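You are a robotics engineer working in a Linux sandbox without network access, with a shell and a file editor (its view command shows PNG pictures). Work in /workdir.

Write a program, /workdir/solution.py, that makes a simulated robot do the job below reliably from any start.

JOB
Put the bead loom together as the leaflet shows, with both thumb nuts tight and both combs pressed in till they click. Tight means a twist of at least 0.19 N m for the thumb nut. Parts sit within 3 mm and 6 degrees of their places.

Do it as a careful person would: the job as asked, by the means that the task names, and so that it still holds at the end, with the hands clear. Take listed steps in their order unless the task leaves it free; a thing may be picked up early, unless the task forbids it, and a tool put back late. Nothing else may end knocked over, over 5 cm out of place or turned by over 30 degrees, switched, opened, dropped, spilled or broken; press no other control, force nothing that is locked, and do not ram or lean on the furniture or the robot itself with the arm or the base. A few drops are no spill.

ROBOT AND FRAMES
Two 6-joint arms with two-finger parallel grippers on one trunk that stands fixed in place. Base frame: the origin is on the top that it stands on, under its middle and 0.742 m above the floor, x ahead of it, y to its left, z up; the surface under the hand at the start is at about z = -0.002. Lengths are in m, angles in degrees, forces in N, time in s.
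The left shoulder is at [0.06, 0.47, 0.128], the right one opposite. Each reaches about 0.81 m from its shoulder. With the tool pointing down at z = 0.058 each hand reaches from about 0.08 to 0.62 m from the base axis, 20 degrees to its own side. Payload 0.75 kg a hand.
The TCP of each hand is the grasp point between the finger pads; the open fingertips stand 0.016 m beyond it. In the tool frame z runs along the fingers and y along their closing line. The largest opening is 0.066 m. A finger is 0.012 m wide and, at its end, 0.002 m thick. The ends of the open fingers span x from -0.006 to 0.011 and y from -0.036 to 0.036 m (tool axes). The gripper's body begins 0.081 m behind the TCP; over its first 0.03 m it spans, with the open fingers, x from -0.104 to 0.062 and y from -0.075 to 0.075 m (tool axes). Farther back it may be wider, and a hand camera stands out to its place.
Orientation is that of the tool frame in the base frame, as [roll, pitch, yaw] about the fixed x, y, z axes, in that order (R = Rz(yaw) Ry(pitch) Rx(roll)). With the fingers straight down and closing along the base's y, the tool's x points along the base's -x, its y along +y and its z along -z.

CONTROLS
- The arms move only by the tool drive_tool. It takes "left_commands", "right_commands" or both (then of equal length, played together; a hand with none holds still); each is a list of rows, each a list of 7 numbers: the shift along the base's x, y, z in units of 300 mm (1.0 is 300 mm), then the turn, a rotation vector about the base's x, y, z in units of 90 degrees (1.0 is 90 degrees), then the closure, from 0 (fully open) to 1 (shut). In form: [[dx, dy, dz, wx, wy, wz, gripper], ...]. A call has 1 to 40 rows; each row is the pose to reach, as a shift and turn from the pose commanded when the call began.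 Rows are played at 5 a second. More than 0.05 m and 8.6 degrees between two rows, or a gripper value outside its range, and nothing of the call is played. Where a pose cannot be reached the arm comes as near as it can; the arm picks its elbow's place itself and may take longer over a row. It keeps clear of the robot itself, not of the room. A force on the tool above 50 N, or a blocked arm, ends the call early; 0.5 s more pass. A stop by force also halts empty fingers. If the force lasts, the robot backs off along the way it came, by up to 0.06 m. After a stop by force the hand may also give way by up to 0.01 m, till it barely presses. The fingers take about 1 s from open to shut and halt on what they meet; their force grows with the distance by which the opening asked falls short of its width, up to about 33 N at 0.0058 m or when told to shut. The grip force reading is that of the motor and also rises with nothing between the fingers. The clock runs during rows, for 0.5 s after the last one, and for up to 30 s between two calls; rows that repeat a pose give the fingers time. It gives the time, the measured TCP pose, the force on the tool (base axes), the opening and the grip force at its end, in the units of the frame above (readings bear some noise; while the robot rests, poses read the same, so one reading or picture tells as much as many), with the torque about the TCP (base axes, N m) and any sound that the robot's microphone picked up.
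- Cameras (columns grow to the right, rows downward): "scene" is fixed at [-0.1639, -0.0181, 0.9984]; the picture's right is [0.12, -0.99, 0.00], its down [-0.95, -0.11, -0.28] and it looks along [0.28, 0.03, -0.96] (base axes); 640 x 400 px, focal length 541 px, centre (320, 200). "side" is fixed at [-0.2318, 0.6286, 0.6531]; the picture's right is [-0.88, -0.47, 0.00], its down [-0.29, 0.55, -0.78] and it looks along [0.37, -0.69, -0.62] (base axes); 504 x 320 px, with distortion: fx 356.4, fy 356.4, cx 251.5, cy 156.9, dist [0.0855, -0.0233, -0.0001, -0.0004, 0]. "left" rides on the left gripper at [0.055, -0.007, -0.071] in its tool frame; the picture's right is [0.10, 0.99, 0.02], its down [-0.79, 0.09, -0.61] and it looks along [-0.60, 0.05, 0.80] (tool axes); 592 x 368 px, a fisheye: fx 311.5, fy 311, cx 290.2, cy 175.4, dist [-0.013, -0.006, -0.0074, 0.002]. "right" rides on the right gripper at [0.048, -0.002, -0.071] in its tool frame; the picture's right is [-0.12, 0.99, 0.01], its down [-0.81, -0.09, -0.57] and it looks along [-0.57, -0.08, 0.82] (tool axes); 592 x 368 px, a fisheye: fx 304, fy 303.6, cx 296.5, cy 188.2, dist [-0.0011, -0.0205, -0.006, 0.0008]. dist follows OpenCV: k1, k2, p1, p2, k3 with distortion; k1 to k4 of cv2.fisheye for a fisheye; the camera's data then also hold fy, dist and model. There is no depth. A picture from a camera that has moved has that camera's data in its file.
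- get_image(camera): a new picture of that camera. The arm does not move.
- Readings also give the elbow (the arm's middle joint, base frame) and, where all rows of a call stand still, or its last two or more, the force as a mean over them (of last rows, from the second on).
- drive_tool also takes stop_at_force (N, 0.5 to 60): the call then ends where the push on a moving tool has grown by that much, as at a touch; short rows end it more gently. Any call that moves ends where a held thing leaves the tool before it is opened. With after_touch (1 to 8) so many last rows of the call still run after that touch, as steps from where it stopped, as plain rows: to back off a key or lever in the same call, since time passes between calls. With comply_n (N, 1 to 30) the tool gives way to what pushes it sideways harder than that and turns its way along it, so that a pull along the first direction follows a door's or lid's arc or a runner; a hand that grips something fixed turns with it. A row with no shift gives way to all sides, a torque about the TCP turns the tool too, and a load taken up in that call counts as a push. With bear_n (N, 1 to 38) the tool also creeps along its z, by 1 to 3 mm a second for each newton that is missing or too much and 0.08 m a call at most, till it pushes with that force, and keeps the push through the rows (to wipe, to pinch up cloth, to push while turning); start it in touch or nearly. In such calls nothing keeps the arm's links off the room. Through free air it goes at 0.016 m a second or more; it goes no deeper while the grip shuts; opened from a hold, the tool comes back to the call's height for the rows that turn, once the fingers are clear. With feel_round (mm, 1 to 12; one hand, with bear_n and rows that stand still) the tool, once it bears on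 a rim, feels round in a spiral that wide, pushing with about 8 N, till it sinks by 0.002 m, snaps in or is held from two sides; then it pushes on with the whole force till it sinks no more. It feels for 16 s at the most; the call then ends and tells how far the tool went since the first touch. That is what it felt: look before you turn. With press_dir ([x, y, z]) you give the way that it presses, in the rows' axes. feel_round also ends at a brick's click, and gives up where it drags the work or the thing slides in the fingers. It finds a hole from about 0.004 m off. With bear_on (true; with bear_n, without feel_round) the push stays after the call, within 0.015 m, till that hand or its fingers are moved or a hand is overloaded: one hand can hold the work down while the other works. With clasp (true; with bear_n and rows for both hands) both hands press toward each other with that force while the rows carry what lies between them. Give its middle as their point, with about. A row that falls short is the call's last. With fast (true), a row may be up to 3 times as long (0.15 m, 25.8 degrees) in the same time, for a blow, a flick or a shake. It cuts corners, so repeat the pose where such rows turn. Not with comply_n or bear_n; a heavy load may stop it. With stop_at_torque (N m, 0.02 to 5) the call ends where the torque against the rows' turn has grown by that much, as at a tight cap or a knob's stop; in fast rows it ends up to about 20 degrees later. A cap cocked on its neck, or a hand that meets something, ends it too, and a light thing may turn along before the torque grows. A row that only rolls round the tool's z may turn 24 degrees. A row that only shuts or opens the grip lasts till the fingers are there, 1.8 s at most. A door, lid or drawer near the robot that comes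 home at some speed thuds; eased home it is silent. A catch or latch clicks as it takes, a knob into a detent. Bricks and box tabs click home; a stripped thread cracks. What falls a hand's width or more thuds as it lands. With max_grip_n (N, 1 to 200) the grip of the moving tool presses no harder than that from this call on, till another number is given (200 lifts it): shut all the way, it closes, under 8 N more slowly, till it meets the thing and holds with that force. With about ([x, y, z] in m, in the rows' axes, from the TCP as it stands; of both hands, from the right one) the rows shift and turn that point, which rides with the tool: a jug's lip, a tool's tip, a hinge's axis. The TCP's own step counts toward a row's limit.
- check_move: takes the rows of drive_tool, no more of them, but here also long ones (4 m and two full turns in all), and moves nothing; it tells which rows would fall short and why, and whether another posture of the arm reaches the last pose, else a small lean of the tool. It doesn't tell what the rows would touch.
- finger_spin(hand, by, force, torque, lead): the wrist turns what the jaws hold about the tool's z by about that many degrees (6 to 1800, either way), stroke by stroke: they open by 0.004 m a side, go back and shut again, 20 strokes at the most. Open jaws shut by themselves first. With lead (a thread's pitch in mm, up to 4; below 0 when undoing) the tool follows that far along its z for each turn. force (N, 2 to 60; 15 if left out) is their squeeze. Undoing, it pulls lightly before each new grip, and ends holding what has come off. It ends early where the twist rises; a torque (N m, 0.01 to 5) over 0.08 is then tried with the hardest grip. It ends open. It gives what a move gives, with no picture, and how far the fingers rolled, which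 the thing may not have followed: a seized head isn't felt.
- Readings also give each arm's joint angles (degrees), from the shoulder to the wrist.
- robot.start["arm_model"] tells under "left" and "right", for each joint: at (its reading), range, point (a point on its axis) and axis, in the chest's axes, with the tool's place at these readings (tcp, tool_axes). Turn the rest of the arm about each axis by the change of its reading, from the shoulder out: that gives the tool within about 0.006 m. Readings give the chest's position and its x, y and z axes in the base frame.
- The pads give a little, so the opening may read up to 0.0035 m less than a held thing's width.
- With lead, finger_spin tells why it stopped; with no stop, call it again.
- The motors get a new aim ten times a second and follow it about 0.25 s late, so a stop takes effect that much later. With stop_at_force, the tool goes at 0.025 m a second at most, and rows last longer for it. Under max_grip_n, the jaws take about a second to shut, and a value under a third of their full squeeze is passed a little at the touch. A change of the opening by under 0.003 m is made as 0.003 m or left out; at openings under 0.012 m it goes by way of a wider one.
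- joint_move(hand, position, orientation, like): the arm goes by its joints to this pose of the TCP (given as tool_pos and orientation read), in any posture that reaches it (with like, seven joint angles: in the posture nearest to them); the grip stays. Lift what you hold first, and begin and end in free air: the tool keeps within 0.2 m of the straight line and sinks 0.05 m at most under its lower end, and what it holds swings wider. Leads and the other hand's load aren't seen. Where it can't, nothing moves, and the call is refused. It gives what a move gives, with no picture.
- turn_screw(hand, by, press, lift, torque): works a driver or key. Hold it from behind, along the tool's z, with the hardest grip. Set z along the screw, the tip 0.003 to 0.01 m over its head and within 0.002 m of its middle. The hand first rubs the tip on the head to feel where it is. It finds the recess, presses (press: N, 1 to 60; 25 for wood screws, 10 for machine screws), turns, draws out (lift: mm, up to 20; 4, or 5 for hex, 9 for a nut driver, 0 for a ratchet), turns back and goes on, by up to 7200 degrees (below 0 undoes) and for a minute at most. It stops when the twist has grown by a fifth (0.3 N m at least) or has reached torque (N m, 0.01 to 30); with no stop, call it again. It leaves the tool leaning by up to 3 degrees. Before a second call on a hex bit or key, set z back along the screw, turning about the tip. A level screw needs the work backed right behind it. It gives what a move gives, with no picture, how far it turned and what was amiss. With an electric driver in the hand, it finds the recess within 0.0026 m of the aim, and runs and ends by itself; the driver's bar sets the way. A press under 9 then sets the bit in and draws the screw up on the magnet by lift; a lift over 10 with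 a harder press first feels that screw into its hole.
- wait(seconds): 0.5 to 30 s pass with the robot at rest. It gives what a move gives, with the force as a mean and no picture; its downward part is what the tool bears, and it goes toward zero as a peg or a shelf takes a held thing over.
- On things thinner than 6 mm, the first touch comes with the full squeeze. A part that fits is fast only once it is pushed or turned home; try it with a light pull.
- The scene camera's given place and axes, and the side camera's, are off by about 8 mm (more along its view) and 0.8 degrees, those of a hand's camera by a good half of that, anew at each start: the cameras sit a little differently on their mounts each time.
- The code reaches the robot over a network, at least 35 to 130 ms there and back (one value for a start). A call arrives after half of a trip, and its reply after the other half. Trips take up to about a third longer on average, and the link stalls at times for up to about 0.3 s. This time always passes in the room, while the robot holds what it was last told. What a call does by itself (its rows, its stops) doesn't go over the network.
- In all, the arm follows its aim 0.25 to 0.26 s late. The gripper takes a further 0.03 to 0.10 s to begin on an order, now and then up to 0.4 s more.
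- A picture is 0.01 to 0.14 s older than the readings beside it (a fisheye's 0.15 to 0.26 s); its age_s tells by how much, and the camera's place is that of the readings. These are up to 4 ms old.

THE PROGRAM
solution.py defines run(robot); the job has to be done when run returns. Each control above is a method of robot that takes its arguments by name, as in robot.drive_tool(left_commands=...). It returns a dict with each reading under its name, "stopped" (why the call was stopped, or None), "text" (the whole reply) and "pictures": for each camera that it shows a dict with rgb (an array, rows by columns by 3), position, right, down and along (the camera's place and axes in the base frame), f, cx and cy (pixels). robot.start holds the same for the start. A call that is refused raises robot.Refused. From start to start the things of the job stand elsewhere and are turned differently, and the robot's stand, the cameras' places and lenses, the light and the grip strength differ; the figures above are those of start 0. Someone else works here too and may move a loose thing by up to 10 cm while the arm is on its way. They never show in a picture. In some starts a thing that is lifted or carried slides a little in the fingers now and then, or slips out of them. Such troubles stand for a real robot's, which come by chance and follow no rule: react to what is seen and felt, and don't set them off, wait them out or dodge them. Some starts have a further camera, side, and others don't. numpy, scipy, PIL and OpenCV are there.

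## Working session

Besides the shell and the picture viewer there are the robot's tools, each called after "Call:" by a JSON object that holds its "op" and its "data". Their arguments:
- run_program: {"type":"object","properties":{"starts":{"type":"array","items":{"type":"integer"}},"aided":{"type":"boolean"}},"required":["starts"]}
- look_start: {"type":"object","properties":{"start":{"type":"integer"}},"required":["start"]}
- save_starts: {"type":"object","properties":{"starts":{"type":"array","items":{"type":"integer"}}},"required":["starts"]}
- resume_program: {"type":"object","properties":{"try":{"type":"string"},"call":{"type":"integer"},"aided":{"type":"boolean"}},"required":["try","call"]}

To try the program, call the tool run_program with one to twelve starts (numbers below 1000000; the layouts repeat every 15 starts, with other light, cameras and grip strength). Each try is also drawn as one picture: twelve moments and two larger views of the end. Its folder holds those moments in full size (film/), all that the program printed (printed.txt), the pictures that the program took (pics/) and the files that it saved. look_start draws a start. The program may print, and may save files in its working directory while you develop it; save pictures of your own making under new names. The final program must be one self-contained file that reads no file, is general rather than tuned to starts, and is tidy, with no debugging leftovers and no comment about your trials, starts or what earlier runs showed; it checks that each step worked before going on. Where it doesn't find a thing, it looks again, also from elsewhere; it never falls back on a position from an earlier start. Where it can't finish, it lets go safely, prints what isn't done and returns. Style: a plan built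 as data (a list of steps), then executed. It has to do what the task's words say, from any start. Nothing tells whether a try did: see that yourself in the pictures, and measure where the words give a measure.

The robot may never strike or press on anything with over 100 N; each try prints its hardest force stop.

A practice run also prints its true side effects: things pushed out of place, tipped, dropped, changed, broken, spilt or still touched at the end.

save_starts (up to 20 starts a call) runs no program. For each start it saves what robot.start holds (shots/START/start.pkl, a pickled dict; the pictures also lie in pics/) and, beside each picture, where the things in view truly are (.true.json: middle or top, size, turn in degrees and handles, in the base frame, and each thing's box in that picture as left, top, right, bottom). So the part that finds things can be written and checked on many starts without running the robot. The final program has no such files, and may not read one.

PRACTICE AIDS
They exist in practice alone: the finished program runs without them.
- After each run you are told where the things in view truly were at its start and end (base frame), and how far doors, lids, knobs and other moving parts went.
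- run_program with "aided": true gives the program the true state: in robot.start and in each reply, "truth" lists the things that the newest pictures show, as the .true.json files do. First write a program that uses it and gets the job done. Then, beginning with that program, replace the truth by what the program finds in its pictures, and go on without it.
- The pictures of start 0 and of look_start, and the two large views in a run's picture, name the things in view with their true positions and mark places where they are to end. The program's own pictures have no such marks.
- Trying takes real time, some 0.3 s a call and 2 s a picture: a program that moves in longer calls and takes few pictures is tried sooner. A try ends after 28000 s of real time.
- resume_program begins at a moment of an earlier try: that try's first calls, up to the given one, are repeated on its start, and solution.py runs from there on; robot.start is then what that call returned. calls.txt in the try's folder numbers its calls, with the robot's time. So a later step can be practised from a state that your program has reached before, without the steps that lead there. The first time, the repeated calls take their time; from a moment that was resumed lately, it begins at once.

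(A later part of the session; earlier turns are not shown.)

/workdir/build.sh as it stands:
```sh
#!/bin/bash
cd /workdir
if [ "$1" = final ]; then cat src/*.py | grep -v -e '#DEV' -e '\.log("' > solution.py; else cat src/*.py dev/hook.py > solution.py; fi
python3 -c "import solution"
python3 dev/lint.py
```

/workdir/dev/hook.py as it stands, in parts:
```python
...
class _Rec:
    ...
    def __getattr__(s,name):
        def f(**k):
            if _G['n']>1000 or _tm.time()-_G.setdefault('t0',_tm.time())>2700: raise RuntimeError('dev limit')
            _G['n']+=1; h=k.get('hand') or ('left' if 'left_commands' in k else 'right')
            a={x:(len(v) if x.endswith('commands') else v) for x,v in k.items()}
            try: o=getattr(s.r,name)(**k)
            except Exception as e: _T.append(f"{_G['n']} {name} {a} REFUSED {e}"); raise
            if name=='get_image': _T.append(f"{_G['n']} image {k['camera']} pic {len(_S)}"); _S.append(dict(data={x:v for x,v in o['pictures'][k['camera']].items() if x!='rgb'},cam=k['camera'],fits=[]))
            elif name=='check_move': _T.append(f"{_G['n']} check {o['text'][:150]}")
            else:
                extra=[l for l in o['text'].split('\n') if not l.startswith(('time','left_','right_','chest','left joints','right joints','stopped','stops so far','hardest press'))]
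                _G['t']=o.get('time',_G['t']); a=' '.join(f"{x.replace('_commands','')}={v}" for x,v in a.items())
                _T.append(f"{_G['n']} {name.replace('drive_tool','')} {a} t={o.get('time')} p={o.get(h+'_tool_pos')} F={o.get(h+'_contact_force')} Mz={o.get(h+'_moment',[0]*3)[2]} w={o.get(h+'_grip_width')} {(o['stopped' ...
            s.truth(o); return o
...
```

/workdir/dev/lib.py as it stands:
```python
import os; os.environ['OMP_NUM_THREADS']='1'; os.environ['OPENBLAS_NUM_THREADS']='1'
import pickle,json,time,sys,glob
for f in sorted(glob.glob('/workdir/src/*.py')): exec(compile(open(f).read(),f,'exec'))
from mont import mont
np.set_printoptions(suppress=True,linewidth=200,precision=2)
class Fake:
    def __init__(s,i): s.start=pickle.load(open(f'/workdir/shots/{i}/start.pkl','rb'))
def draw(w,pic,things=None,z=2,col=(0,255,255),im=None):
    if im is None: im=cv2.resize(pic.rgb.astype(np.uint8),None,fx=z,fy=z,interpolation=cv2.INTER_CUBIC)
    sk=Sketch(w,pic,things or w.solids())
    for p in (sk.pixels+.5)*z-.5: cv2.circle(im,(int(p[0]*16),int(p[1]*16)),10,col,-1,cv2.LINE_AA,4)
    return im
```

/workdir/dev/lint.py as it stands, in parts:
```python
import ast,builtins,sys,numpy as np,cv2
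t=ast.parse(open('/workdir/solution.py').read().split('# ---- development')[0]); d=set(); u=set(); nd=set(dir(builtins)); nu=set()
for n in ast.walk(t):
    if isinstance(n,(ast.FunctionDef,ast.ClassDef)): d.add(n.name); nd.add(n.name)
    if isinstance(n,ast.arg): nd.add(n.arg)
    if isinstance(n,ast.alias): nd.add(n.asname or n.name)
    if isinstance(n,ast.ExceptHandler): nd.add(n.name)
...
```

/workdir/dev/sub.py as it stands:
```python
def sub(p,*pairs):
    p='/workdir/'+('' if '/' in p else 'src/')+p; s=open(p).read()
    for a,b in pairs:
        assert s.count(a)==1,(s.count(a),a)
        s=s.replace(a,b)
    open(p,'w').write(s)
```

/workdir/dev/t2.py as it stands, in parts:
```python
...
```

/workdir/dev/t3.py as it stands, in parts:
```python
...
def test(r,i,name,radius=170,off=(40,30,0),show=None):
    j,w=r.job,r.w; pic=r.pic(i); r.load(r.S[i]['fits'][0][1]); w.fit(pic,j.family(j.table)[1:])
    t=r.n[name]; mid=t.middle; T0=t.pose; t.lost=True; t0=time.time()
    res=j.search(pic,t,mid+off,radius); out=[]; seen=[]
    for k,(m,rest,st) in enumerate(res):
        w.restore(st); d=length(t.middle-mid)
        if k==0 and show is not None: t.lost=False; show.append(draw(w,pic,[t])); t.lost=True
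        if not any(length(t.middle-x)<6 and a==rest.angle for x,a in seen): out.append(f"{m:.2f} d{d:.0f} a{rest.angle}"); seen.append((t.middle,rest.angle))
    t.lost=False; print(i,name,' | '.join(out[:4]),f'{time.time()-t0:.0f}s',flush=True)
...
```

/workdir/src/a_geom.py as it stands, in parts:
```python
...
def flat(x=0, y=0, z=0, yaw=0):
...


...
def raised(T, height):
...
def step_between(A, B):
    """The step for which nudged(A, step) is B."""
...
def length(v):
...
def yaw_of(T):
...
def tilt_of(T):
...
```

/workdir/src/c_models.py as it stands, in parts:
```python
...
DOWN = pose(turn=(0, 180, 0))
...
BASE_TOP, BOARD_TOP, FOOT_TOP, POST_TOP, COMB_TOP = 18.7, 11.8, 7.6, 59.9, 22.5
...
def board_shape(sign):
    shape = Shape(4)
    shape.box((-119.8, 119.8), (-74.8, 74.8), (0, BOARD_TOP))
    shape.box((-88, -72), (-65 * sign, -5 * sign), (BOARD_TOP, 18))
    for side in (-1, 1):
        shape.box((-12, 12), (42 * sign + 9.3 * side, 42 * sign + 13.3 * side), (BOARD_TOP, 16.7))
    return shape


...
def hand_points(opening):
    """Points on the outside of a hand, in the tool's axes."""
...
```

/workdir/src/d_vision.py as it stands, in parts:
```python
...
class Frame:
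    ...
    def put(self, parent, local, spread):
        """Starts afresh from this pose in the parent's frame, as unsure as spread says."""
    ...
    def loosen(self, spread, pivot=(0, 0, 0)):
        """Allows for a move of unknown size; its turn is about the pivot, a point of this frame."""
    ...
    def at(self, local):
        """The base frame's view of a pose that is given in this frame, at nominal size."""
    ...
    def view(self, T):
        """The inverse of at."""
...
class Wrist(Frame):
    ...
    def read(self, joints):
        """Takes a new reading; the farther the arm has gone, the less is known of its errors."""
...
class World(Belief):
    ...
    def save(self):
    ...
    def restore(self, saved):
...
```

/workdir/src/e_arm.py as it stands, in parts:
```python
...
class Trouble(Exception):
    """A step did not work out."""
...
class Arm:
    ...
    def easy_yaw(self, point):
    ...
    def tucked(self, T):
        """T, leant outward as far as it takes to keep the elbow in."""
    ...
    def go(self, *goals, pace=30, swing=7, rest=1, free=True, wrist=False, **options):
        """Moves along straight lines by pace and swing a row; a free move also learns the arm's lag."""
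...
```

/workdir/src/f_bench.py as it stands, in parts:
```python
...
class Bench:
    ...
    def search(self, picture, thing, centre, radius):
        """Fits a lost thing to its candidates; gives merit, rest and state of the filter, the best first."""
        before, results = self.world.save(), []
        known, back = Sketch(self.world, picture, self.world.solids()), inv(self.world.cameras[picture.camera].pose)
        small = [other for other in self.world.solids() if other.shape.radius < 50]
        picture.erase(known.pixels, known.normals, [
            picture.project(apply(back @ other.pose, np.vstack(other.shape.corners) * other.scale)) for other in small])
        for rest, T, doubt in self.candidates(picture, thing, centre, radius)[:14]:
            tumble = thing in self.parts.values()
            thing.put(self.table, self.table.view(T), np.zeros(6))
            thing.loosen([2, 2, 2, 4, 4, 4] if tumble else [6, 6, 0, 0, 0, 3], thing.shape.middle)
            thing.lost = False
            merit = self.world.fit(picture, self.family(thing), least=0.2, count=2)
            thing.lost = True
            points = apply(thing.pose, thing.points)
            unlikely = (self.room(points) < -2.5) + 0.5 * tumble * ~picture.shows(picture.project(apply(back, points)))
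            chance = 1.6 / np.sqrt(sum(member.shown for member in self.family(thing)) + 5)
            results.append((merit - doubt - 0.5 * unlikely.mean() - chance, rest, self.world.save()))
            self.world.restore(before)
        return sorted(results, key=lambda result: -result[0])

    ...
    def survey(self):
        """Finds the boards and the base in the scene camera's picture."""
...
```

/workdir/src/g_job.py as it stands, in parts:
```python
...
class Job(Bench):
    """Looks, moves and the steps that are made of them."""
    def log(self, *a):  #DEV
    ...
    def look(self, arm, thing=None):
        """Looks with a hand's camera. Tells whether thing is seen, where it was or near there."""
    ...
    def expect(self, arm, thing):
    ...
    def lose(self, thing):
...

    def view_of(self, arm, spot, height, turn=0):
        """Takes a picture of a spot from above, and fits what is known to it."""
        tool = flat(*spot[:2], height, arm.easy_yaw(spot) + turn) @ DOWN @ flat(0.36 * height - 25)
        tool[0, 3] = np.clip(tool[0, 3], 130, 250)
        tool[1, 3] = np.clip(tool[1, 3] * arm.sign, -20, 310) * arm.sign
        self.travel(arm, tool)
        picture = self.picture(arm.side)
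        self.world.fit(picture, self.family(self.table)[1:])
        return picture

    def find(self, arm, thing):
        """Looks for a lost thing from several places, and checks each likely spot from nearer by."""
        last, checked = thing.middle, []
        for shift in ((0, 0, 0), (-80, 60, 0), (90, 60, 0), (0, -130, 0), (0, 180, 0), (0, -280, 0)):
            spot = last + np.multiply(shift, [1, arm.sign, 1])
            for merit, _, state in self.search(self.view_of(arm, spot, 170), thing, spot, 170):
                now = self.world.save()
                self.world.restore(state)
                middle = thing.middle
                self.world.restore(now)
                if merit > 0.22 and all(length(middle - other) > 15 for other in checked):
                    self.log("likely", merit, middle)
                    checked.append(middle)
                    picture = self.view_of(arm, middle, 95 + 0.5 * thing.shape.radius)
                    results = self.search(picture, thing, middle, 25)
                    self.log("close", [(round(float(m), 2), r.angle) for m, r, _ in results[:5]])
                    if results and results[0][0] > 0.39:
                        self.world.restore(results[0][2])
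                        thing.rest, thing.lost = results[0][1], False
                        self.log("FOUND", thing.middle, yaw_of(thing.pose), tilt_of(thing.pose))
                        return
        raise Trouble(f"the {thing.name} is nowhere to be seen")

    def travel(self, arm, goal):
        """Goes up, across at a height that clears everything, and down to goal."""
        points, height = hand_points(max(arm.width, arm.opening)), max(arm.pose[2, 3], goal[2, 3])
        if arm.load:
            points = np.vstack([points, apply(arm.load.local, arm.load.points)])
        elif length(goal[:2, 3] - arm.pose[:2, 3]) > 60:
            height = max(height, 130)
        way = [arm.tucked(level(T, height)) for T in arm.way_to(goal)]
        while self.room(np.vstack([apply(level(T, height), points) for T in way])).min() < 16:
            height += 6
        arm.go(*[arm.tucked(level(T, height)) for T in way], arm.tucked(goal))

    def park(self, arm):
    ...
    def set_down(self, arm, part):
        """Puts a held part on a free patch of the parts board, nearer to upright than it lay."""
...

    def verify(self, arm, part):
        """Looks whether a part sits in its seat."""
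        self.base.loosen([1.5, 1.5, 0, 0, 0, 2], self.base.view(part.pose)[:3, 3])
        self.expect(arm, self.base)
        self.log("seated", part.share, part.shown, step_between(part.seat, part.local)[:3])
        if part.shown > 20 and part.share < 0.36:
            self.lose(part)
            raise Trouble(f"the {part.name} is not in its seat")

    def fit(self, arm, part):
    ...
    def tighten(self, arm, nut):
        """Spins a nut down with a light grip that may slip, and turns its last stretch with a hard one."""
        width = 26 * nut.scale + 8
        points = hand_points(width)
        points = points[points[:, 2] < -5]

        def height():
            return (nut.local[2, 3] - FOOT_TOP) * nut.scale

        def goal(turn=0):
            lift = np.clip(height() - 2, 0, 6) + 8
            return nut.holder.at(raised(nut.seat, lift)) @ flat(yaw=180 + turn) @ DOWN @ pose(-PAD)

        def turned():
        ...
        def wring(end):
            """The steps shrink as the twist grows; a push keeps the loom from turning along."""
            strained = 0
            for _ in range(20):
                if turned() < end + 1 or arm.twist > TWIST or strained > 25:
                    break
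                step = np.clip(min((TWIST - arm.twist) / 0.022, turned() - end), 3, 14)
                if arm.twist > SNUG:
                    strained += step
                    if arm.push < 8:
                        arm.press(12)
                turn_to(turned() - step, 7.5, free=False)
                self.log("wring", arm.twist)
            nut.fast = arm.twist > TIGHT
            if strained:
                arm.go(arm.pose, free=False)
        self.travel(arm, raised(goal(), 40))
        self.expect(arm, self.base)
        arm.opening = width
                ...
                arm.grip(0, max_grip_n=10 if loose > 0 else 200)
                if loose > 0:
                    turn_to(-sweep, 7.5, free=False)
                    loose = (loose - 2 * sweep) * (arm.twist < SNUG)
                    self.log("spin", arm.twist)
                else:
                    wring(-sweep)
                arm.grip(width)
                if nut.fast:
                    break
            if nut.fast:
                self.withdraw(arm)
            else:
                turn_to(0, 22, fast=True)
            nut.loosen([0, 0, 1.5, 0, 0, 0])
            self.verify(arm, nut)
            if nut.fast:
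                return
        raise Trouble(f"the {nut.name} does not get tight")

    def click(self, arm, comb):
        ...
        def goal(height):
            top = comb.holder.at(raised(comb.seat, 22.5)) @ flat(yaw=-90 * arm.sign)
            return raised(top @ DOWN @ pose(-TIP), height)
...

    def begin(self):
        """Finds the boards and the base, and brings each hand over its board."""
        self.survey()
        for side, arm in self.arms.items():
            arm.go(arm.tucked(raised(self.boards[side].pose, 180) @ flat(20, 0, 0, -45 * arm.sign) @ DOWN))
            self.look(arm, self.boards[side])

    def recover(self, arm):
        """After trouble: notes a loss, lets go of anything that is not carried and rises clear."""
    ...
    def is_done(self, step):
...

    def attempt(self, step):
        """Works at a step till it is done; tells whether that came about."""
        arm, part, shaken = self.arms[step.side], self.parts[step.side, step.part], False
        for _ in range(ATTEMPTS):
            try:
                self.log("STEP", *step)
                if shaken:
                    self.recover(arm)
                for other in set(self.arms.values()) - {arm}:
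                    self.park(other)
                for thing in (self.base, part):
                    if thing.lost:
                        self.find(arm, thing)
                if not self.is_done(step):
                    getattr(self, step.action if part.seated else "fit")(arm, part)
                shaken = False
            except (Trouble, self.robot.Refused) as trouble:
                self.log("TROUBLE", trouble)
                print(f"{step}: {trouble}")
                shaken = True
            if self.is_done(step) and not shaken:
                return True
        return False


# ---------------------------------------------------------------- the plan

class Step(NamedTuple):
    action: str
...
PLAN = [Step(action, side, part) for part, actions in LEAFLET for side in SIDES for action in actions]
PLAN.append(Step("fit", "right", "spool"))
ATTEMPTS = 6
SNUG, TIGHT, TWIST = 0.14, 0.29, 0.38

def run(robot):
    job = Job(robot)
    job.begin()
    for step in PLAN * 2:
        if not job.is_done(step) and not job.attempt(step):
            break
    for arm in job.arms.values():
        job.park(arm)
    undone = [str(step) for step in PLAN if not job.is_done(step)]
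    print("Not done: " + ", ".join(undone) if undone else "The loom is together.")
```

```bash
cd /workdir/dev && python3 - <<'E'
from sub import sub
s=open('/workdir/src/g_job.py').read()
a=s.index('    def find(self, arm, thing):'); b=s.index('    def travel(')
sub('g_job.py',(s[a:b],'''    def in_berth(self, arm, part):
        """Looks whether a lost part sits in its seat, or in its place on the board, after all."""
        last = part.local
        for parent, local in ((part.holder, raised(part.seat, part.kind.perch)), (self.boards[arm.side], part.home)):
            if parent.known and length((parent.at(local) - part.pose)[:3, 3]) < 60:
                self.view_of(arm, parent.at(local)[:3, 3], parent.at(local)[2, 3] + 60 + part.shape.radius)
                part.put(parent, local, [0.5, 0.5, 0.5 + 0.6 * part.kind.perch, 0.5, 0.5, 0.5])
                part.lost = False
                if self.look(arm, parent) and part.share > 0.48 and part.shown > 20:
                    self.log("BERTH", part.share, part.shown)
                    part.rest, part.seated = part.rests[0], parent is part.holder
                    return True
                part.put(self.table, last, np.zeros(6))
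                part.lost = True
        return False

    def sightings(self, arm, thing):
        """Looks for a lost thing from several places; yields merit and middle of each likely spot."""
        last, checked = thing.middle, []
        for shift in ((0, 0, 0), (-80, 60, 0), (90, 60, 0), (0, -130, 0), (0, 180, 0), (0, -280, 0)):
            spot = last + np.multiply(shift, [1, arm.sign, 1])
            for merit, middle, _, _ in self.search(self.view_of(arm, spot, 170), thing, spot, 170):
                if merit > 0.2 and all(length(middle - other) > 15 for other in checked):
                    self.log("likely", merit, middle)
                    checked.append(middle)
                    yield middle

    def confirm(self, arm, thing, spot, least):
        """Looks at a spot from near by, and takes the thing to be there if the merit is high enough."""
        results = self.search(self.view_of(arm, spot, spot[2] + 75 + 0.5 * thing.shape.radius), thing, spot, 25)
        self.log("close", [(round(float(r[0]), 2), r[2].angle) for r in results[:5]])
        if results and results[0][0] > least:
            _, _, thing.rest, state = results[0]
            self.world.restore(state)
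            thing.lost = False
            self.log("FOUND", thing.middle, yaw_of(thing.pose), tilt_of(thing.pose))
        return results[0][0] if results else 0

    def find(self, arm, thing):
        if thing is not self.base and self.in_berth(arm, thing):
            return
        doubtful = []
        for spot in self.sightings(arm, thing):
            doubtful.append((self.confirm(arm, thing, spot, 0.39), tuple(spot)))
            if not thing.lost:
                return
        if doubtful:
            self.confirm(arm, thing, np.array(max(doubtful)[1]), 0.27)
        if thing.lost:
            raise Trouble(f"the {thing.name} is nowhere to be seen")

'''),
("yields merit and middle of each likely spot","yields each likely spot"),
("def view_of(self, arm, spot, height, turn=0):","def view_of(self, arm, spot, height):"),("arm.easy_yaw(spot) + turn)","arm.easy_yaw(spot))"),
("""        points = hand_points(width)
        points = points[points[:, 2] < -5]
""","""        points, twists = hand_points(width), [0, 0, 0]
        points = points[points[:, 2] < -5]
"""),
("""                self.log("wring", arm.twist)
            nut.fast = arm.twist > TIGHT
""","""                self.log("wring", arm.twist)
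                if arm.twist > SNUG:
                    twists.append(arm.twist)
            patience = min(0.002 * len(twists), 0.06)
            nut.fast = max(twists) > TWIST or np.mean(sorted(twists)[-3:]) > TIGHT - patience
"""),
("""            if nut.fast:
                return
        raise Trouble(f"the {nut.name} does not get tight")""","""            if nut.fast:
                break
        nut.fast &= height() < 2.5
        if not nut.fast:
            raise Trouble(f"the {nut.name} does not get tight on its seat")"""),
("raised(comb.seat, 22.5)","raised(comb.seat, COMB_TOP)"),
("""    def begin(self):
        \"\"\"Finds the boards and the base, and brings each hand over its board.\"\"\"
        self.survey()
        for side, arm in self.arms.items():
            arm.go(arm.tucked(raised(self.boards[side].pose, 180) @ flat(20, 0, 0, -45 * arm.sign) @ DOWN))
            self.look(arm, self.boards[side])
""","""    def approach(self, arm):
        \"\"\"Brings a hand from its start over its board, and looks at that.\"\"\"
        board = self.boards[arm.side]
        arm.go(arm.tucked(raised(board.pose, 180) @ flat(20, 0, 0, -45 * arm.sign) @ DOWN))
        self.look(arm, board)

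    def inspect(self, arm):
        \"\"\"Looks whether all parts on this side are still in their seats.\"\"\"
        self.make_way(arm)
        self.view_of(arm, self.parts[arm.side, "end"].middle, 135)
        self.verify(arm, *[part for (side, _), part in self.parts.items() if side == arm.side and part.seated])

    def make_way(self, arm):
        for other in self.arms.values():
            if other is not arm:
                self.park(other)

    def let_go(self, arm):
        self.recover(arm)
        if arm.load:
            self.set_down(arm, arm.load)
"""),
("""    def verify(self, arm, part):
        \"\"\"Looks whether a part sits in its seat.\"\"\"
        self.base.loosen([1.5, 1.5, 0, 0, 0, 2], self.base.view(part.pose)[:3, 3])
        self.expect(arm, self.base)
        self.log("seated", part.share, part.shown, step_between(part.seat, part.local)[:3])
        if part.shown > 20 and part.share < 0.36:
            self.lose(part)
            raise Trouble(f"the {part.name} is not in its seat")
""","""    def verify(self, arm, *parts):
        \"\"\"Looks whether parts sit in their seats.\"\"\"
        self.base.loosen([1.5, 1.5, 0, 0, 0, 2], self.base.view(parts[0].pose)[:3, 3])
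        self.expect(arm, self.base)
        for part in parts:
            self.log("seated", part.share, part.shown, step_between(part.seat, part.local)[:3])
            if part.shown > 20 and part.share < 0.36:
                self.lose(part)
                raise Trouble(f"the {part.name} is not in its seat")
"""))
s=open('/workdir/src/g_job.py').read()
a=s.index('    def attempt(self, step):'); b=s.index('\n\n# ---------------------------------------------------------------- the plan')
c=s.index('def run(robot):')
sub('g_job.py',(s[a:b],'''    def safely(self, action, *arguments):
        """Tells whether an action went through without trouble."""
        try:
            action(*arguments)
        except (Trouble, self.robot.Refused) as trouble:
            self.log("TROUBLE", trouble)
            print("Trouble:", trouble)
            return False
        return True

    def advance(self, step, shaken):
        """One go at a step: after trouble the hand is freed first, and what is lost is looked for."""
        arm, part = self.arms[step.side], self.parts[step.side, step.part]
        self.log("STEP", *step)
        if shaken:
            self.recover(arm)
        self.make_way(arm)
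        for thing in (self.base, part):
            if thing.lost:
                self.find(arm, thing)
        if not self.is_done(step):
            getattr(self, step.action if part.seated else "fit")(arm, part)

    def attempt(self, step):
        """Works at a step till it is done; tells whether that came about."""
        smooth = True
        for _ in range(ATTEMPTS):
            if smooth and self.is_done(step):
                break
            smooth = self.safely(self.advance, step, not smooth)
        return self.is_done(step)
'''),(s[c:],'''def run(robot):
    job = Job(robot)
    job.survey()
    for arm in job.arms.values():
        job.safely(job.approach, arm)
    for _ in range(ROUNDS):
        if not all(job.attempt(step) for step in PLAN):
            for arm in job.arms.values():
                job.safely(job.let_go, arm)
            break
        if all([job.safely(job.inspect, arm) for arm in job.arms.values()]):
            break
    for arm in job.arms.values():
        job.safely(job.park, arm)
    undone = [str(step) for step in PLAN if not job.is_done(step)]
    print("Not done: " + ", ".join(undone) if undone else "The loom is together.")
'''),("ATTEMPTS = 6","ATTEMPTS, ROUNDS = 8, 3"))
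sub('f_bench.py',("gives merit, rest and state","gives merit, middle, rest and state"),("- chance, rest, self.world.save()))","- chance, thing.middle, rest, self.world.save()))"))
sub('c_models.py',("(BOARD_TOP, 16.7))","(BOARD_TOP, 16.7), edges=False)"))
sub('dev/t3.py',("(m,rest,st)","(m,_,rest,st)"))
sub('dev/hook.py',("_G['n']>1000","_G['n']>1500"),(">2700",">7000"))
E
cd .. && ./build.sh && cd dev && python3 t2.py 2>&1 | tail -16 | cut -c1-200
```

```text
undefined {'findall'} set() unused {'__str__', 'tighten', 'click', 'report'} set()
Traceback (most recent call last):
  File "/workdir/dev/t2.py", line 6, in <module>
    for i in sorted(int(x) for x in os.listdir('shots')):
                                    ~~~~~~~~~~^^^^^^^^^
FileNotFoundError: [Errno 2] No such file or directory: 'shots'
```

```bash
cd /workdir && python3 dev/t2.py 2>&1 | tail -16 | cut -c1-160; ./build.sh
```

```text
Traceback (most recent call last):
  File "/workdir/dev/t2.py", line 7, in <module>
    t=time.time(); ms.clear(); b=Bench(Fake(i)); b.survey()
                                                 ~~~~~~~~^^
  File "/workdir/src/f_bench.py", line 173, in survey
    world.fit(picture, self.family(root))
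    ~~~~~~~~~^^^^^^^^^^^^^^^^^^^^^^^^^^^^
  File "/workdir/dev/t2.py", line 4, in fit
    r=of(self,*a,**k); ms.append(r[0]); return r
                                 ~^^^
IndexError: invalid index to scalar variable.
undefined {'findall'} set() unused {'click', '__str__', 'tighten', 'report'} set()
```

```bash
cd /workdir && sed -i 's/ms.append(r\[0\])/ms.append(r)/' dev/t2.py && cat dev/t2.py && python3 dev/t2.py 2>&1 | tail -16 | cut -c1-200
```

```text
from lib import *
of=World.fit; ms=[]
def fit(self,*a,**k):
    r=of(self,*a,**k); ms.append(r); return r
World.fit=fit
for i in sorted(int(x) for x in os.listdir('shots')):
    t=time.time(); ms.clear(); b=Bench(Fake(i)); b.survey()
    T={t['name']:t for t in json.load(open(f'shots/{i}/pics/000_scene.true.json'))['things']}
    out=[]
    for f,n,o in((b.base,'loom base',180),(b.boards['left'],'left loom parts board',90),(b.boards['right'],'right loom parts board',90)):
        out.append(np.r_[f.pose[:2,3]-np.array(T[n]['centre'][:2])*1000,wrap(yaw_of(f.pose)-T[n]['yaw']-o)].round().astype(int))
    print(i,*out,round(b.world.size/(T['loom base']['size'][0]/.3),3),np.array(ms),round(time.time()-t,1))
0 [-1  9  0] [-4  7  0] [ 0 11  1] 0.988 [0.67 0.64 0.63 0.87 0.88] 2.6
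1 [-8  9  0] [-10  11   0] [-8  6  0] 1.008 [0.69 0.7  0.77 0.87 0.85] 2.5
2 [-11  17   0] [-11  15   0] [-10  20   0] 0.986 [0.68 0.69 0.63 0.84 0.86] 2.5
3 [-13  -7   0] [-11 -10  -1] [-17  -4  -1] 0.99 [0.66 0.7  0.8  0.87 0.85] 2.5
4 [ 4 -1  0] [ 5 -2  0] [ 3 -1  0] 0.99 [0.69 0.69 0.76 0.85 0.86] 2.5
5 [ 3 12  0] [ 2 14  0] [ 3 12  0] 0.998 [0.71 0.73 0.77 0.87 0.86] 2.3
6 [-7 -3  0] [-11  -3   0] [-7 -3  0] 1.002 [0.73 0.73 0.77 0.86 0.85] 2.3
7 [-10   3   1] [-15   4   1] [-8  2  1] 0.997 [0.65 0.65 0.74 0.89 0.76] 2.3
8 [-1 12  1] [-5 12  1] [-1 11  1] 0.996 [0.61 0.69 0.55 0.86 0.85] 2.5
9 [-5  1  0] [-8  3  1] [-4 -2  0] 1.009 [0.69 0.7  0.82 0.86 0.86] 2.3
10 [ 7 11  0] [5 8 0] [ 9 13  0] 0.986 [0.66 0.67 0.7  0.87 0.88] 2.4
11 [-5  1  1] [-8 -1  1] [-1  2  1] 0.992 [0.72 0.69 0.69 0.89 0.86] 2.3
12 [-11 -17   1] [-12 -15   0] [-12 -17   0] 1.002 [0.67 0.66 0.62 0.81 0.82] 2.4
13 [-1  7  0] [-1  5  0] [-2  8  0] 0.989 [0.69 0.68 0.81 0.83 0.84] 2.2
14 [ 2 -4 -1] [ 7 -5 -2] [-5 -2 -1] 0.989 [0.65 0.66 0.82 0.83 0.86] 2.3
```

Call:
{"op": "run_program", "data": {"starts": [10,11,12,13,14,16,17,18,19,24]}}

```text
start 10: the program ran to its end; ended at 1169 s after 753 calls; force stops 0; side effects: none; picture: runs/013_start10/film.png
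truly, at the start (base frame, m): loom base middle [0.162, 0.03, 0.018], turned -67.0 degrees; loom end middle [0.204, 0.261, 0.033], turned -2.0 degrees; roller middle [0.168, 0.334, 0.015], turned -92.0 degrees; loom end middle [0.179, -0.237, 0.033], turned -3.0 degrees; roller middle [0.137, -0.306, 0.015], turned -93.0 degrees; thread spool middle [0.216, -0.31, 0.024], turned -93.0 degrees; warp comb middle [0.092, 0.265, 0.016], turned -2.0 degrees; thumb nut middle [0.089, 0.337, 0.016], turned 88.0 degrees; warp comb middle [0.067, -0.232, 0.016], turned -3.0 degrees; thumb nut middle [0.059, -0.303, 0.016], turned 87.0 degrees; loom leaflet middle [0.401, 0.009, 0.127], turned -91.0 degrees; brooch back middle [0.407, 0.331, 0.029], turned -93.0 degrees; steel bench block middle [0.407, 0.331, 0.008], turned -93.0 degrees; left loom parts board middle [0.167, 0.295, 0.004], turned -92.0 degrees; right loom parts board middle [0.139, -0.267, 0.004], turned -93.0 degrees; wire jig plate middle [0.395, -0.369, 0.003], turned -93.0 degrees
truly, at the end (base frame, m): loom base middle [0.159, 0.036, 0.018], turned -69.0 degrees; loom end middle [0.129, 0.115, 0.041], turned 112.0 degrees; roller middle [0.114, 0.152, 0.046], turned -68.0 degrees; loom end middle [0.19, -0.042, 0.041], turned -68.0 degrees; roller middle [0.205, -0.08, 0.046], turned -68.0 degrees; thread spool middle [0.16, 0.036, 0.031], turned -9.0 degrees; warp comb middle [0.127, 0.12, 0.072], turned 111.0 degrees; thumb nut middle [0.143, 0.079, 0.027], turned 124.0 degrees; warp comb middle [0.192, -0.048, 0.072], turned -69.0 degrees; thumb nut middle [0.176, -0.007, 0.027], turned 168.0 degrees; left loom parts board middle [0.166, 0.296, 0.004], turned -92.0 degrees; right loom parts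 board middle [0.139, -0.267, 0.004], turned -93.0 degrees; brooch back middle [0.407, 0.331, 0.029], turned -93.0 degrees; steel bench block middle [0.407, 0.331, 0.008], turned -93.0 degrees; wire jig plate middle [0.395, -0.369, 0.003], turned -93.0 degrees; loom leaflet middle [0.401, 0.009, 0.127], turned -91.0 degrees
The loom is together.
real 1218

start 11: the program ran to its end; ended at 1091 s after 741 calls; force stops 0; side effects: none; picture: runs/013_start11/film.png
truly, at the start (base frame, m): loom base middle [0.183, -0.001, 0.024], turned -99.0 degrees; loom end middle [0.223, 0.232, 0.043], turned -3.0 degrees; roller middle [0.183, 0.317, 0.021], turned -93.0 degrees; loom end middle [0.186, -0.241, 0.043], turned -4.0 degrees; roller middle [0.136, -0.321, 0.021], turned -94.0 degrees; thread spool middle [0.228, -0.327, 0.032], turned -94.0 degrees; warp comb middle [0.093, 0.238, 0.022], turned -3.0 degrees; thumb nut middle [0.091, 0.322, 0.022], turned 87.0 degrees; warp comb middle [0.056, -0.232, 0.022], turned -4.0 degrees; thumb nut middle [0.044, -0.315, 0.022], turned 86.0 degrees; loom leaflet middle [0.42, -0.034, 0.13], turned -91.0 degrees; brooch back middle [0.412, 0.332, 0.031], turned -92.0 degrees; left loom parts board middle [0.181, 0.272, 0.008], turned -93.0 degrees; steel bench block middle [0.412, 0.332, 0.01], turned -92.0 degrees; right loom parts board middle [0.139, -0.276, 0.008], turned -94.0 degrees; wire jig plate middle [0.407, -0.368, 0.005], turned -92.0 degrees
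truly, at the end (base frame, m): loom base middle [0.183, 0.022, 0.024], turned -107.0 degrees; loom end middle [0.212, 0.116, 0.051], turned 73.0 degrees; roller middle [0.227, 0.16, 0.058], turned -107.0 degrees; loom end middle [0.155, -0.072, 0.051], turned -107.0 degrees; roller middle [0.14, -0.117, 0.058], turned -107.0 degrees; thread spool middle [0.184, 0.022, 0.041], turned -47.0 degrees; warp comb middle [0.214, 0.122, 0.088], turned 73.0 degrees; thumb nut middle [0.199, 0.074, 0.035], turned 148.0 degrees; warp comb middle [0.152, -0.079, 0.088], turned -107.0 degrees; thumb nut middle [0.167, -0.03, 0.035], turned 165.0 degrees; left loom parts board middle [0.181, 0.28, 0.008], turned -92.0 degrees; right loom parts board middle [0.14, -0.276, 0.008], turned -94.0 degrees; brooch back middle [0.412, 0.332, 0.031], turned -92.0 degrees; steel bench block middle [0.412, 0.332, 0.01], turned -92.0 degrees; wire jig plate middle [0.407, -0.368, 0.005], turned -92.0 degrees; loom leaflet middle [0.42, -0.034, 0.13], turned -91.0 degrees
The loom is together.
real 1200

start 12: the program ran to its end; ended at 1042 s after 696 calls; force stops 0; side effects: none; picture: runs/013_start12/film.png
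truly, at the start (base frame, m): loom base middle [0.157, 0.012, 0.025], turned -112.0 degrees; loom end middle [0.208, 0.241, 0.042], turned -3.0 degrees; roller middle [0.169, 0.324, 0.021], turned -93.0 degrees; loom end middle [0.165, -0.248, 0.042], turned -6.0 degrees; roller middle [0.114, -0.323, 0.021], turned -96.0 degrees; thread spool middle [0.203, -0.333, 0.032], turned -96.0 degrees; warp comb middle [0.081, 0.247, 0.022], turned -3.0 degrees; thumb nut middle [0.08, 0.328, 0.022], turned 87.0 degrees; warp comb middle [0.039, -0.234, 0.022], turned -6.0 degrees; thumb nut middle [0.025, -0.314, 0.022], turned 84.0 degrees; loom leaflet middle [0.411, 0.01, 0.131], turned -91.0 degrees; brooch back middle [0.395, 0.323, 0.034], turned -92.0 degrees; steel bench block middle [0.395, 0.323, 0.012], turned -92.0 degrees; left loom parts board middle [0.167, 0.28, 0.009], turned -93.0 degrees; wire jig plate middle [0.389, -0.377, 0.006], turned -92.0 degrees; right loom parts board middle [0.119, -0.28, 0.009], turned -96.0 degrees
truly, at the end (base frame, m): loom base middle [0.155, 0.023, 0.025], turned -120.0 degrees; loom end middle [0.203, 0.106, 0.051], turned 60.0 degrees; roller middle [0.226, 0.145, 0.057], turned -120.0 degrees; loom end middle [0.108, -0.06, 0.051], turned -119.0 degrees; roller middle [0.085, -0.1, 0.057], turned -119.0 degrees; thread spool middle [0.155, 0.023, 0.04], turned -68.0 degrees; warp comb middle [0.206, 0.112, 0.087], turned 60.0 degrees; thumb nut middle [0.181, 0.069, 0.035], turned 34.0 degrees; warp comb middle [0.104, -0.066, 0.087], turned -119.0 degrees; thumb nut middle [0.129, -0.022, 0.035], turned 42.0 degrees; left loom parts board middle [0.167, 0.28, 0.009], turned -93.0 degrees; right loom parts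 board middle [0.119, -0.282, 0.009], turned -96.0 degrees; brooch back middle [0.395, 0.323, 0.034], turned -92.0 degrees; steel bench block middle [0.395, 0.323, 0.012], turned -92.0 degrees; wire jig plate middle [0.389, -0.377, 0.006], turned -92.0 degrees; loom leaflet middle [0.411, 0.01, 0.131], turned -91.0 degrees
The loom is together.
real 1128

start 13: the program ran to its end; ended at 1138 s after 768 calls; force stops 0; side effects: none; picture: runs/013_start13/film.png
truly, at the start (base frame, m): loom base middle [0.128, 0.012, 0.026], turned -97.0 degrees; loom end middle [0.232, 0.248, 0.044], turned 2.0 degrees; roller middle [0.185, 0.329, 0.022], turned -88.0 degrees; loom end middle [0.192, -0.225, 0.044], turned -6.0 degrees; roller middle [0.14, -0.303, 0.022], turned -96.0 degrees; thread spool middle [0.231, -0.312, 0.033], turned -96.0 degrees; warp comb middle [0.103, 0.242, 0.024], turned 2.0 degrees; thumb nut middle [0.094, 0.325, 0.024], turned 92.0 degrees; warp comb middle [0.063, -0.212, 0.024], turned -6.0 degrees; thumb nut middle [0.049, -0.294, 0.024], turned 84.0 degrees; loom leaflet middle [0.421, -0.009, 0.132], turned -93.0 degrees; brooch back middle [0.407, 0.34, 0.035], turned -93.0 degrees; left loom parts board middle [0.187, 0.284, 0.01], turned -88.0 degrees; steel bench block middle [0.407, 0.34, 0.013], turned -93.0 degrees; right loom parts board middle [0.144, -0.258, 0.01], turned -96.0 degrees; wire jig plate middle [0.395, -0.36, 0.007], turned -93.0 degrees
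truly, at the end (base frame, m): loom base middle [0.124, 0.019, 0.026], turned -100.0 degrees; loom end middle [0.141, 0.115, 0.053], turned 80.0 degrees; roller middle [0.149, 0.162, 0.059], turned -100.0 degrees; loom end middle [0.107, -0.078, 0.053], turned -100.0 degrees; roller middle [0.1, -0.124, 0.059], turned -100.0 degrees; thread spool middle [0.124, 0.018, 0.042], turned -42.0 degrees; warp comb middle [0.143, 0.122, 0.089], turned 80.0 degrees; thumb nut middle [0.133, 0.071, 0.036], turned -102.0 degrees; warp comb middle [0.106, -0.084, 0.089], turned -100.0 degrees; thumb nut middle [0.115, -0.034, 0.036], turned -74.0 degrees; left loom parts board middle [0.187, 0.284, 0.01], turned -88.0 degrees; right loom parts board middle [0.144, -0.258, 0.01], turned -95.0 degrees; brooch back middle [0.407, 0.34, 0.035], turned -93.0 degrees; wire jig plate middle [0.395, -0.36, 0.007], turned -93.0 degrees; steel bench block middle [0.407, 0.34, 0.013], turned -93.0 degrees; loom leaflet middle [0.421, -0.009, 0.132], turned -93.0 degrees
The loom is together.
real 1160

start 14: the program ran to its end; ended at 1073 s after 649 calls; force stops 0; side effects: none; picture: runs/013_start14/film.png
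truly, at the start (base frame, m): loom base middle [0.178, 0.023, 0.021], turned -98.0 degrees; loom end middle [0.225, 0.267, 0.038], turned 4.0 degrees; roller middle [0.18, 0.34, 0.018], turned -86.0 degrees; loom end middle [0.174, -0.218, 0.038], turned -2.0 degrees; roller middle [0.131, -0.293, 0.018], turned -92.0 degrees; thread spool middle [0.215, -0.295, 0.028], turned -92.0 degrees; warp comb middle [0.106, 0.259, 0.019], turned 4.0 degrees; thumb nut middle [0.096, 0.334, 0.019], turned 94.0 degrees; warp comb middle [0.054, -0.215, 0.019], turned -2.0 degrees; thumb nut middle [0.047, -0.291, 0.019], turned 88.0 degrees; loom leaflet middle [0.421, 0.024, 0.129], turned -93.0 degrees; brooch back middle [0.42, 0.342, 0.034], turned -94.0 degrees; steel bench block middle [0.42, 0.342, 0.011], turned -94.0 degrees; left loom parts board middle [0.182, 0.299, 0.006], turned -86.0 degrees; right loom parts board middle [0.132, -0.251, 0.006], turned -92.0 degrees; wire jig plate middle [0.393, -0.358, 0.004], turned -94.0 degrees
truly, at the end (base frame, m): loom base middle [0.187, 0.021, 0.021], turned -98.0 degrees; loom end middle [0.2, 0.11, 0.046], turned 82.0 degrees; roller middle [0.205, 0.153, 0.052], turned -98.0 degrees; loom end middle [0.174, -0.067, 0.046], turned -98.0 degrees; roller middle [0.167, -0.11, 0.052], turned -98.0 degrees; thread spool middle [0.187, 0.022, 0.036], turned -43.0 degrees; warp comb middle [0.201, 0.117, 0.08], turned 82.0 degrees; thumb nut middle [0.194, 0.07, 0.031], turned -76.0 degrees; warp comb middle [0.173, -0.074, 0.08], turned -98.0 degrees; thumb nut middle [0.18, -0.028, 0.031], turned -35.0 degrees; left loom parts board middle [0.182, 0.299, 0.006], turned -86.0 degrees; right loom parts board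 middle [0.132, -0.252, 0.006], turned -92.0 degrees; wire jig plate middle [0.393, -0.358, 0.004], turned -94.0 degrees; brooch back middle [0.42, 0.342, 0.034], turned -94.0 degrees; steel bench block middle [0.42, 0.342, 0.011], turned -94.0 degrees; loom leaflet middle [0.421, 0.024, 0.129], turned -93.0 degrees
Trouble: the right end is not where it was
The loom is together.
real 1216

start 16: the program ran to its end; ended at 1051 s after 702 calls; force stops 0; side effects: none; picture: runs/013_start16/film.png
truly, at the start (base frame, m): loom base middle [0.153, -0.004, 0.023], turned -84.0 degrees; loom end middle [0.174, 0.241, 0.04], turned 2.0 degrees; roller middle [0.132, 0.314, 0.02], turned -88.0 degrees; loom end middle [0.212, -0.229, 0.04], turned 4.0 degrees; roller middle [0.177, -0.306, 0.02], turned -86.0 degrees; thread spool middle [0.259, -0.301, 0.03], turned -86.0 degrees; warp comb middle [0.057, 0.237, 0.021], turned 2.0 degrees; thumb nut middle [0.05, 0.311, 0.021], turned 92.0 degrees; warp comb middle [0.095, -0.236, 0.021], turned 4.0 degrees; thumb nut middle [0.095, -0.311, 0.021], turned 94.0 degrees; loom leaflet middle [0.408, 0.047, 0.132], turned -88.0 degrees; brooch back middle [0.376, 0.359, 0.033], turned -86.0 degrees; steel bench block middle [0.376, 0.359, 0.012], turned -86.0 degrees; right loom parts board middle [0.175, -0.265, 0.009], turned -86.0 degrees; left loom parts board middle [0.133, 0.274, 0.009], turned -88.0 degrees; wire jig plate middle [0.44, -0.339, 0.007], turned -86.0 degrees
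truly, at the end (base frame, m): loom base middle [0.154, -0.011, 0.023], turned -88.0 degrees; loom end middle [0.152, 0.077, 0.047], turned 91.0 degrees; roller middle [0.151, 0.119, 0.053], turned -89.0 degrees; loom end middle [0.157, -0.099, 0.047], turned -89.0 degrees; roller middle [0.158, -0.141, 0.053], turned -89.0 degrees; thread spool middle [0.155, -0.011, 0.038], turned -18.0 degrees; warp comb middle [0.152, 0.083, 0.08], turned 91.0 degrees; thumb nut middle [0.153, 0.038, 0.033], turned -142.0 degrees; warp comb middle [0.157, -0.105, 0.08], turned -89.0 degrees; thumb nut middle [0.156, -0.059, 0.033], turned -90.0 degrees; right loom parts board middle [0.175, -0.265, 0.009], turned -87.0 degrees; left loom parts board middle [0.134, 0.276, 0.009], turned -87.0 degrees; brooch back middle [0.376, 0.359, 0.033], turned -86.0 degrees; steel bench block middle [0.376, 0.359, 0.012], turned -86.0 degrees; loom leaflet middle [0.408, 0.047, 0.132], turned -88.0 degrees; wire jig plate middle [0.44, -0.339, 0.007], turned -86.0 degrees
The loom is together.
real 1099

start 17: the program ran to its end; ended at 961 s after 618 calls; force stops 0; side effects: none; picture: runs/013_start17/film.png
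truly, at the start (base frame, m): loom base middle [0.15, -0.029, 0.025], turned -88.0 degrees; loom end middle [0.179, 0.238, 0.042], turned -4.0 degrees; roller middle [0.144, 0.317, 0.022], turned -94.0 degrees; loom end middle [0.212, -0.233, 0.042], turned 3.0 degrees; roller middle [0.175, -0.311, 0.022], turned -87.0 degrees; thread spool middle [0.26, -0.307, 0.032], turned -87.0 degrees; warp comb middle [0.059, 0.247, 0.023], turned -4.0 degrees; thumb nut middle [0.06, 0.323, 0.023], turned 86.0 degrees; warp comb middle [0.092, -0.238, 0.023], turned 3.0 degrees; thumb nut middle [0.09, -0.315, 0.023], turned 93.0 degrees; loom leaflet middle [0.417, 0.005, 0.132], turned -83.0 degrees; wire jig plate middle [0.437, -0.347, 0.008], turned -87.0 degrees; right loom parts board middle [0.173, -0.269, 0.01], turned -87.0 degrees; brooch back middle [0.385, 0.351, 0.037], turned -87.0 degrees; steel bench block middle [0.385, 0.351, 0.014], turned -87.0 degrees; left loom parts board middle [0.141, 0.276, 0.01], turned -94.0 degrees
truly, at the end (base frame, m): loom base middle [0.161, -0.01, 0.025], turned -108.0 degrees; loom end middle [0.19, 0.076, 0.05], turned 72.0 degrees; roller middle [0.204, 0.117, 0.056], turned -108.0 degrees; loom end middle [0.132, -0.096, 0.05], turned -109.0 degrees; roller middle [0.118, -0.137, 0.056], turned -109.0 degrees; thread spool middle [0.161, -0.01, 0.04], turned -39.0 degrees; warp comb middle [0.192, 0.082, 0.084], turned 72.0 degrees; thumb nut middle [0.177, 0.037, 0.035], turned -15.0 degrees; warp comb middle [0.13, -0.102, 0.084], turned -109.0 degrees; thumb nut middle [0.145, -0.058, 0.035], turned 34.0 degrees; right loom parts board middle [0.173, -0.269, 0.01], turned -87.0 degrees; left loom parts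 board middle [0.141, 0.276, 0.01], turned -94.0 degrees; brooch back middle [0.385, 0.351, 0.037], turned -87.0 degrees; steel bench block middle [0.385, 0.351, 0.014], turned -87.0 degrees; wire jig plate middle [0.437, -0.347, 0.008], turned -87.0 degrees; loom leaflet middle [0.417, 0.005, 0.132], turned -83.0 degrees
The loom is together.
real 1066

start 18: the program ran to its end; ended at 925 s after 633 calls; force stops 0; side effects: none; picture: runs/013_start18/film.png
truly, at the start (base frame, m): loom base middle [0.194, 0.011, 0.019], turned -97.0 degrees; loom end middle [0.222, 0.254, 0.036], turned 4.0 degrees; roller middle [0.176, 0.327, 0.016], turned -86.0 degrees; loom end middle [0.198, -0.245, 0.036], turned 2.0 degrees; roller middle [0.16, -0.321, 0.016], turned -88.0 degrees; thread spool middle [0.244, -0.319, 0.026], turned -88.0 degrees; warp comb middle [0.103, 0.246, 0.017], turned 4.0 degrees; thumb nut middle [0.093, 0.321, 0.017], turned 94.0 degrees; warp comb middle [0.079, -0.248, 0.017], turned 2.0 degrees; thumb nut middle [0.077, -0.324, 0.017], turned 92.0 degrees; loom leaflet middle [0.415, -0.008, 0.127], turned -91.0 degrees; brooch back middle [0.398, 0.326, 0.033], turned -91.0 degrees; steel bench block middle [0.398, 0.326, 0.009], turned -91.0 degrees; right loom parts board middle [0.159, -0.28, 0.005], turned -88.0 degrees; left loom parts board middle [0.179, 0.286, 0.005], turned -86.0 degrees; wire jig plate middle [0.407, -0.374, 0.003], turned -91.0 degrees
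truly, at the end (base frame, m): loom base middle [0.197, 0.027, 0.019], turned -102.0 degrees; loom end middle [0.217, 0.114, 0.044], turned 78.0 degrees; roller middle [0.226, 0.156, 0.05], turned -102.0 degrees; loom end middle [0.178, -0.06, 0.044], turned -102.0 degrees; roller middle [0.169, -0.103, 0.05], turned 79.0 degrees; thread spool middle [0.198, 0.027, 0.034], turned -31.0 degrees; warp comb middle [0.218, 0.12, 0.077], turned 78.0 degrees; thumb nut middle [0.208, 0.075, 0.029], turned 58.0 degrees; warp comb middle [0.177, -0.067, 0.077], turned -102.0 degrees; thumb nut middle [0.187, -0.021, 0.029], turned 94.0 degrees; left loom parts board middle [0.178, 0.286, 0.005], turned -86.0 degrees; right loom parts board middle [0.159, -0.28, 0.005], turned -88.0 degrees; brooch back middle [0.398, 0.326, 0.033], turned -91.0 degrees; steel bench block middle [0.398, 0.326, 0.009], turned -91.0 degrees; wire jig plate middle [0.407, -0.374, 0.003], turned -91.0 degrees; loom leaflet middle [0.415, -0.008, 0.127], turned -91.0 degrees
The loom is together.
real 951

start 19: the program ran to its end; ended at 1105 s after 745 calls; force stops 0; side effects: none; picture: runs/013_start19/film.png
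truly, at the start (base frame, m): loom base middle [0.201, -0.007, 0.02], turned -89.0 degrees; loom end middle [0.23, 0.218, 0.039], turned -5.0 degrees; roller middle [0.193, 0.303, 0.017], turned -95.0 degrees; loom end middle [0.206, -0.252, 0.039], turned -3.0 degrees; roller middle [0.158, -0.332, 0.017], turned -93.0 degrees; thread spool middle [0.249, -0.337, 0.028], turned -93.0 degrees; warp comb middle [0.102, 0.228, 0.018], turned -5.0 degrees; thumb nut middle [0.103, 0.31, 0.018], turned 85.0 degrees; warp comb middle [0.078, -0.245, 0.018], turned -3.0 degrees; thumb nut middle [0.068, -0.327, 0.018], turned 87.0 degrees; loom leaflet middle [0.427, -0.039, 0.126], turned -95.0 degrees; brooch back middle [0.425, 0.302, 0.03], turned -95.0 degrees; steel bench block middle [0.425, 0.302, 0.008], turned -95.0 degrees; left loom parts board middle [0.19, 0.259, 0.004], turned -95.0 degrees; right loom parts board middle [0.161, -0.287, 0.004], turned -93.0 degrees; wire jig plate middle [0.387, -0.397, 0.001], turned -95.0 degrees
truly, at the end (base frame, m): loom base middle [0.2, -0.012, 0.02], turned -90.0 degrees; loom end middle [0.2, 0.085, 0.047], turned 90.0 degrees; roller middle [0.2, 0.132, 0.053], turned -90.0 degrees; loom end middle [0.2, -0.108, 0.047], turned -90.0 degrees; roller middle [0.199, -0.155, 0.053], turned -90.0 degrees; thread spool middle [0.2, -0.012, 0.036], turned -20.0 degrees; warp comb middle [0.2, 0.092, 0.083], turned 90.0 degrees; thumb nut middle [0.2, 0.042, 0.031], turned -60.0 degrees; warp comb middle [0.2, -0.115, 0.083], turned -90.0 degrees; thumb nut middle [0.2, -0.065, 0.031], turned -25.0 degrees; left loom parts board middle [0.19, 0.259, 0.004], turned -94.0 degrees; right loom parts board middle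 [0.161, -0.287, 0.004], turned -93.0 degrees; brooch back middle [0.425, 0.302, 0.03], turned -95.0 degrees; steel bench block middle [0.425, 0.302, 0.008], turned -95.0 degrees; wire jig plate middle [0.387, -0.397, 0.001], turned -95.0 degrees; loom leaflet middle [0.427, -0.039, 0.126], turned -95.0 degrees
The loom is together.
real 1125

start 24: the program ran to its end; ended at 1110 s after 710 calls; force stops 0; side effects: none; picture: runs/013_start24/film.png
truly, at the start (base frame, m): loom base middle [0.17, -0.005, 0.023], turned -66.0 degrees; loom end middle [0.157, 0.253, 0.039], turned 13.0 degrees; roller middle [0.1, 0.318, 0.02], turned -77.0 degrees; loom end middle [0.195, -0.239, 0.039], turned 6.0 degrees; roller middle [0.162, -0.318, 0.02], turned -84.0 degrees; thread spool middle [0.246, -0.31, 0.03], turned -84.0 degrees; warp comb middle [0.041, 0.226, 0.021], turned 13.0 degrees; thumb nut middle [0.019, 0.299, 0.021], turned 103.0 degrees; warp comb middle [0.076, -0.251, 0.021], turned 6.0 degrees; thumb nut middle [0.079, -0.327, 0.021], turned 96.0 degrees; loom leaflet middle [0.385, 0.0, 0.131], turned -82.0 degrees; right loom parts board middle [0.158, -0.277, 0.008], turned -84.0 degrees; wire jig plate middle [0.426, -0.341, 0.006], turned -84.0 degrees; brooch back middle [0.336, 0.354, 0.032], turned -84.0 degrees; steel bench block middle [0.336, 0.354, 0.011], turned -84.0 degrees; left loom parts board middle [0.11, 0.278, 0.008], turned -77.0 degrees
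truly, at the end (base frame, m): loom base middle [0.173, -0.023, 0.023], turned -71.0 degrees; loom end middle [0.144, 0.061, 0.047], turned 109.0 degrees; roller middle [0.13, 0.103, 0.053], turned 109.0 degrees; loom end middle [0.203, -0.108, 0.047], turned -71.0 degrees; roller middle [0.218, -0.148, 0.053], turned -71.0 degrees; thread spool middle [0.173, -0.024, 0.037], turned 2.0 degrees; warp comb middle [0.142, 0.067, 0.081], turned 109.0 degrees; thumb nut middle [0.157, 0.023, 0.032], turned -4.0 degrees; warp comb middle [0.205, -0.114, 0.081], turned -71.0 degrees; thumb nut middle [0.19, -0.07, 0.032], turned 17.0 degrees; right loom parts board middle [0.158, -0.277, 0.008], turned -84.0 degrees; left loom parts board middle [0.109, 0.28, 0.008], turned -77.0 degrees; brooch back middle [0.336, 0.354, 0.032], turned -84.0 degrees; steel bench block middle [0.336, 0.354, 0.011], turned -84.0 degrees; wire jig plate middle [0.426, -0.341, 0.006], turned -84.0 degrees; loom leaflet middle [0.385, 0.0, 0.131], turned -82.0 degrees
The loom is together.
real 1230
```

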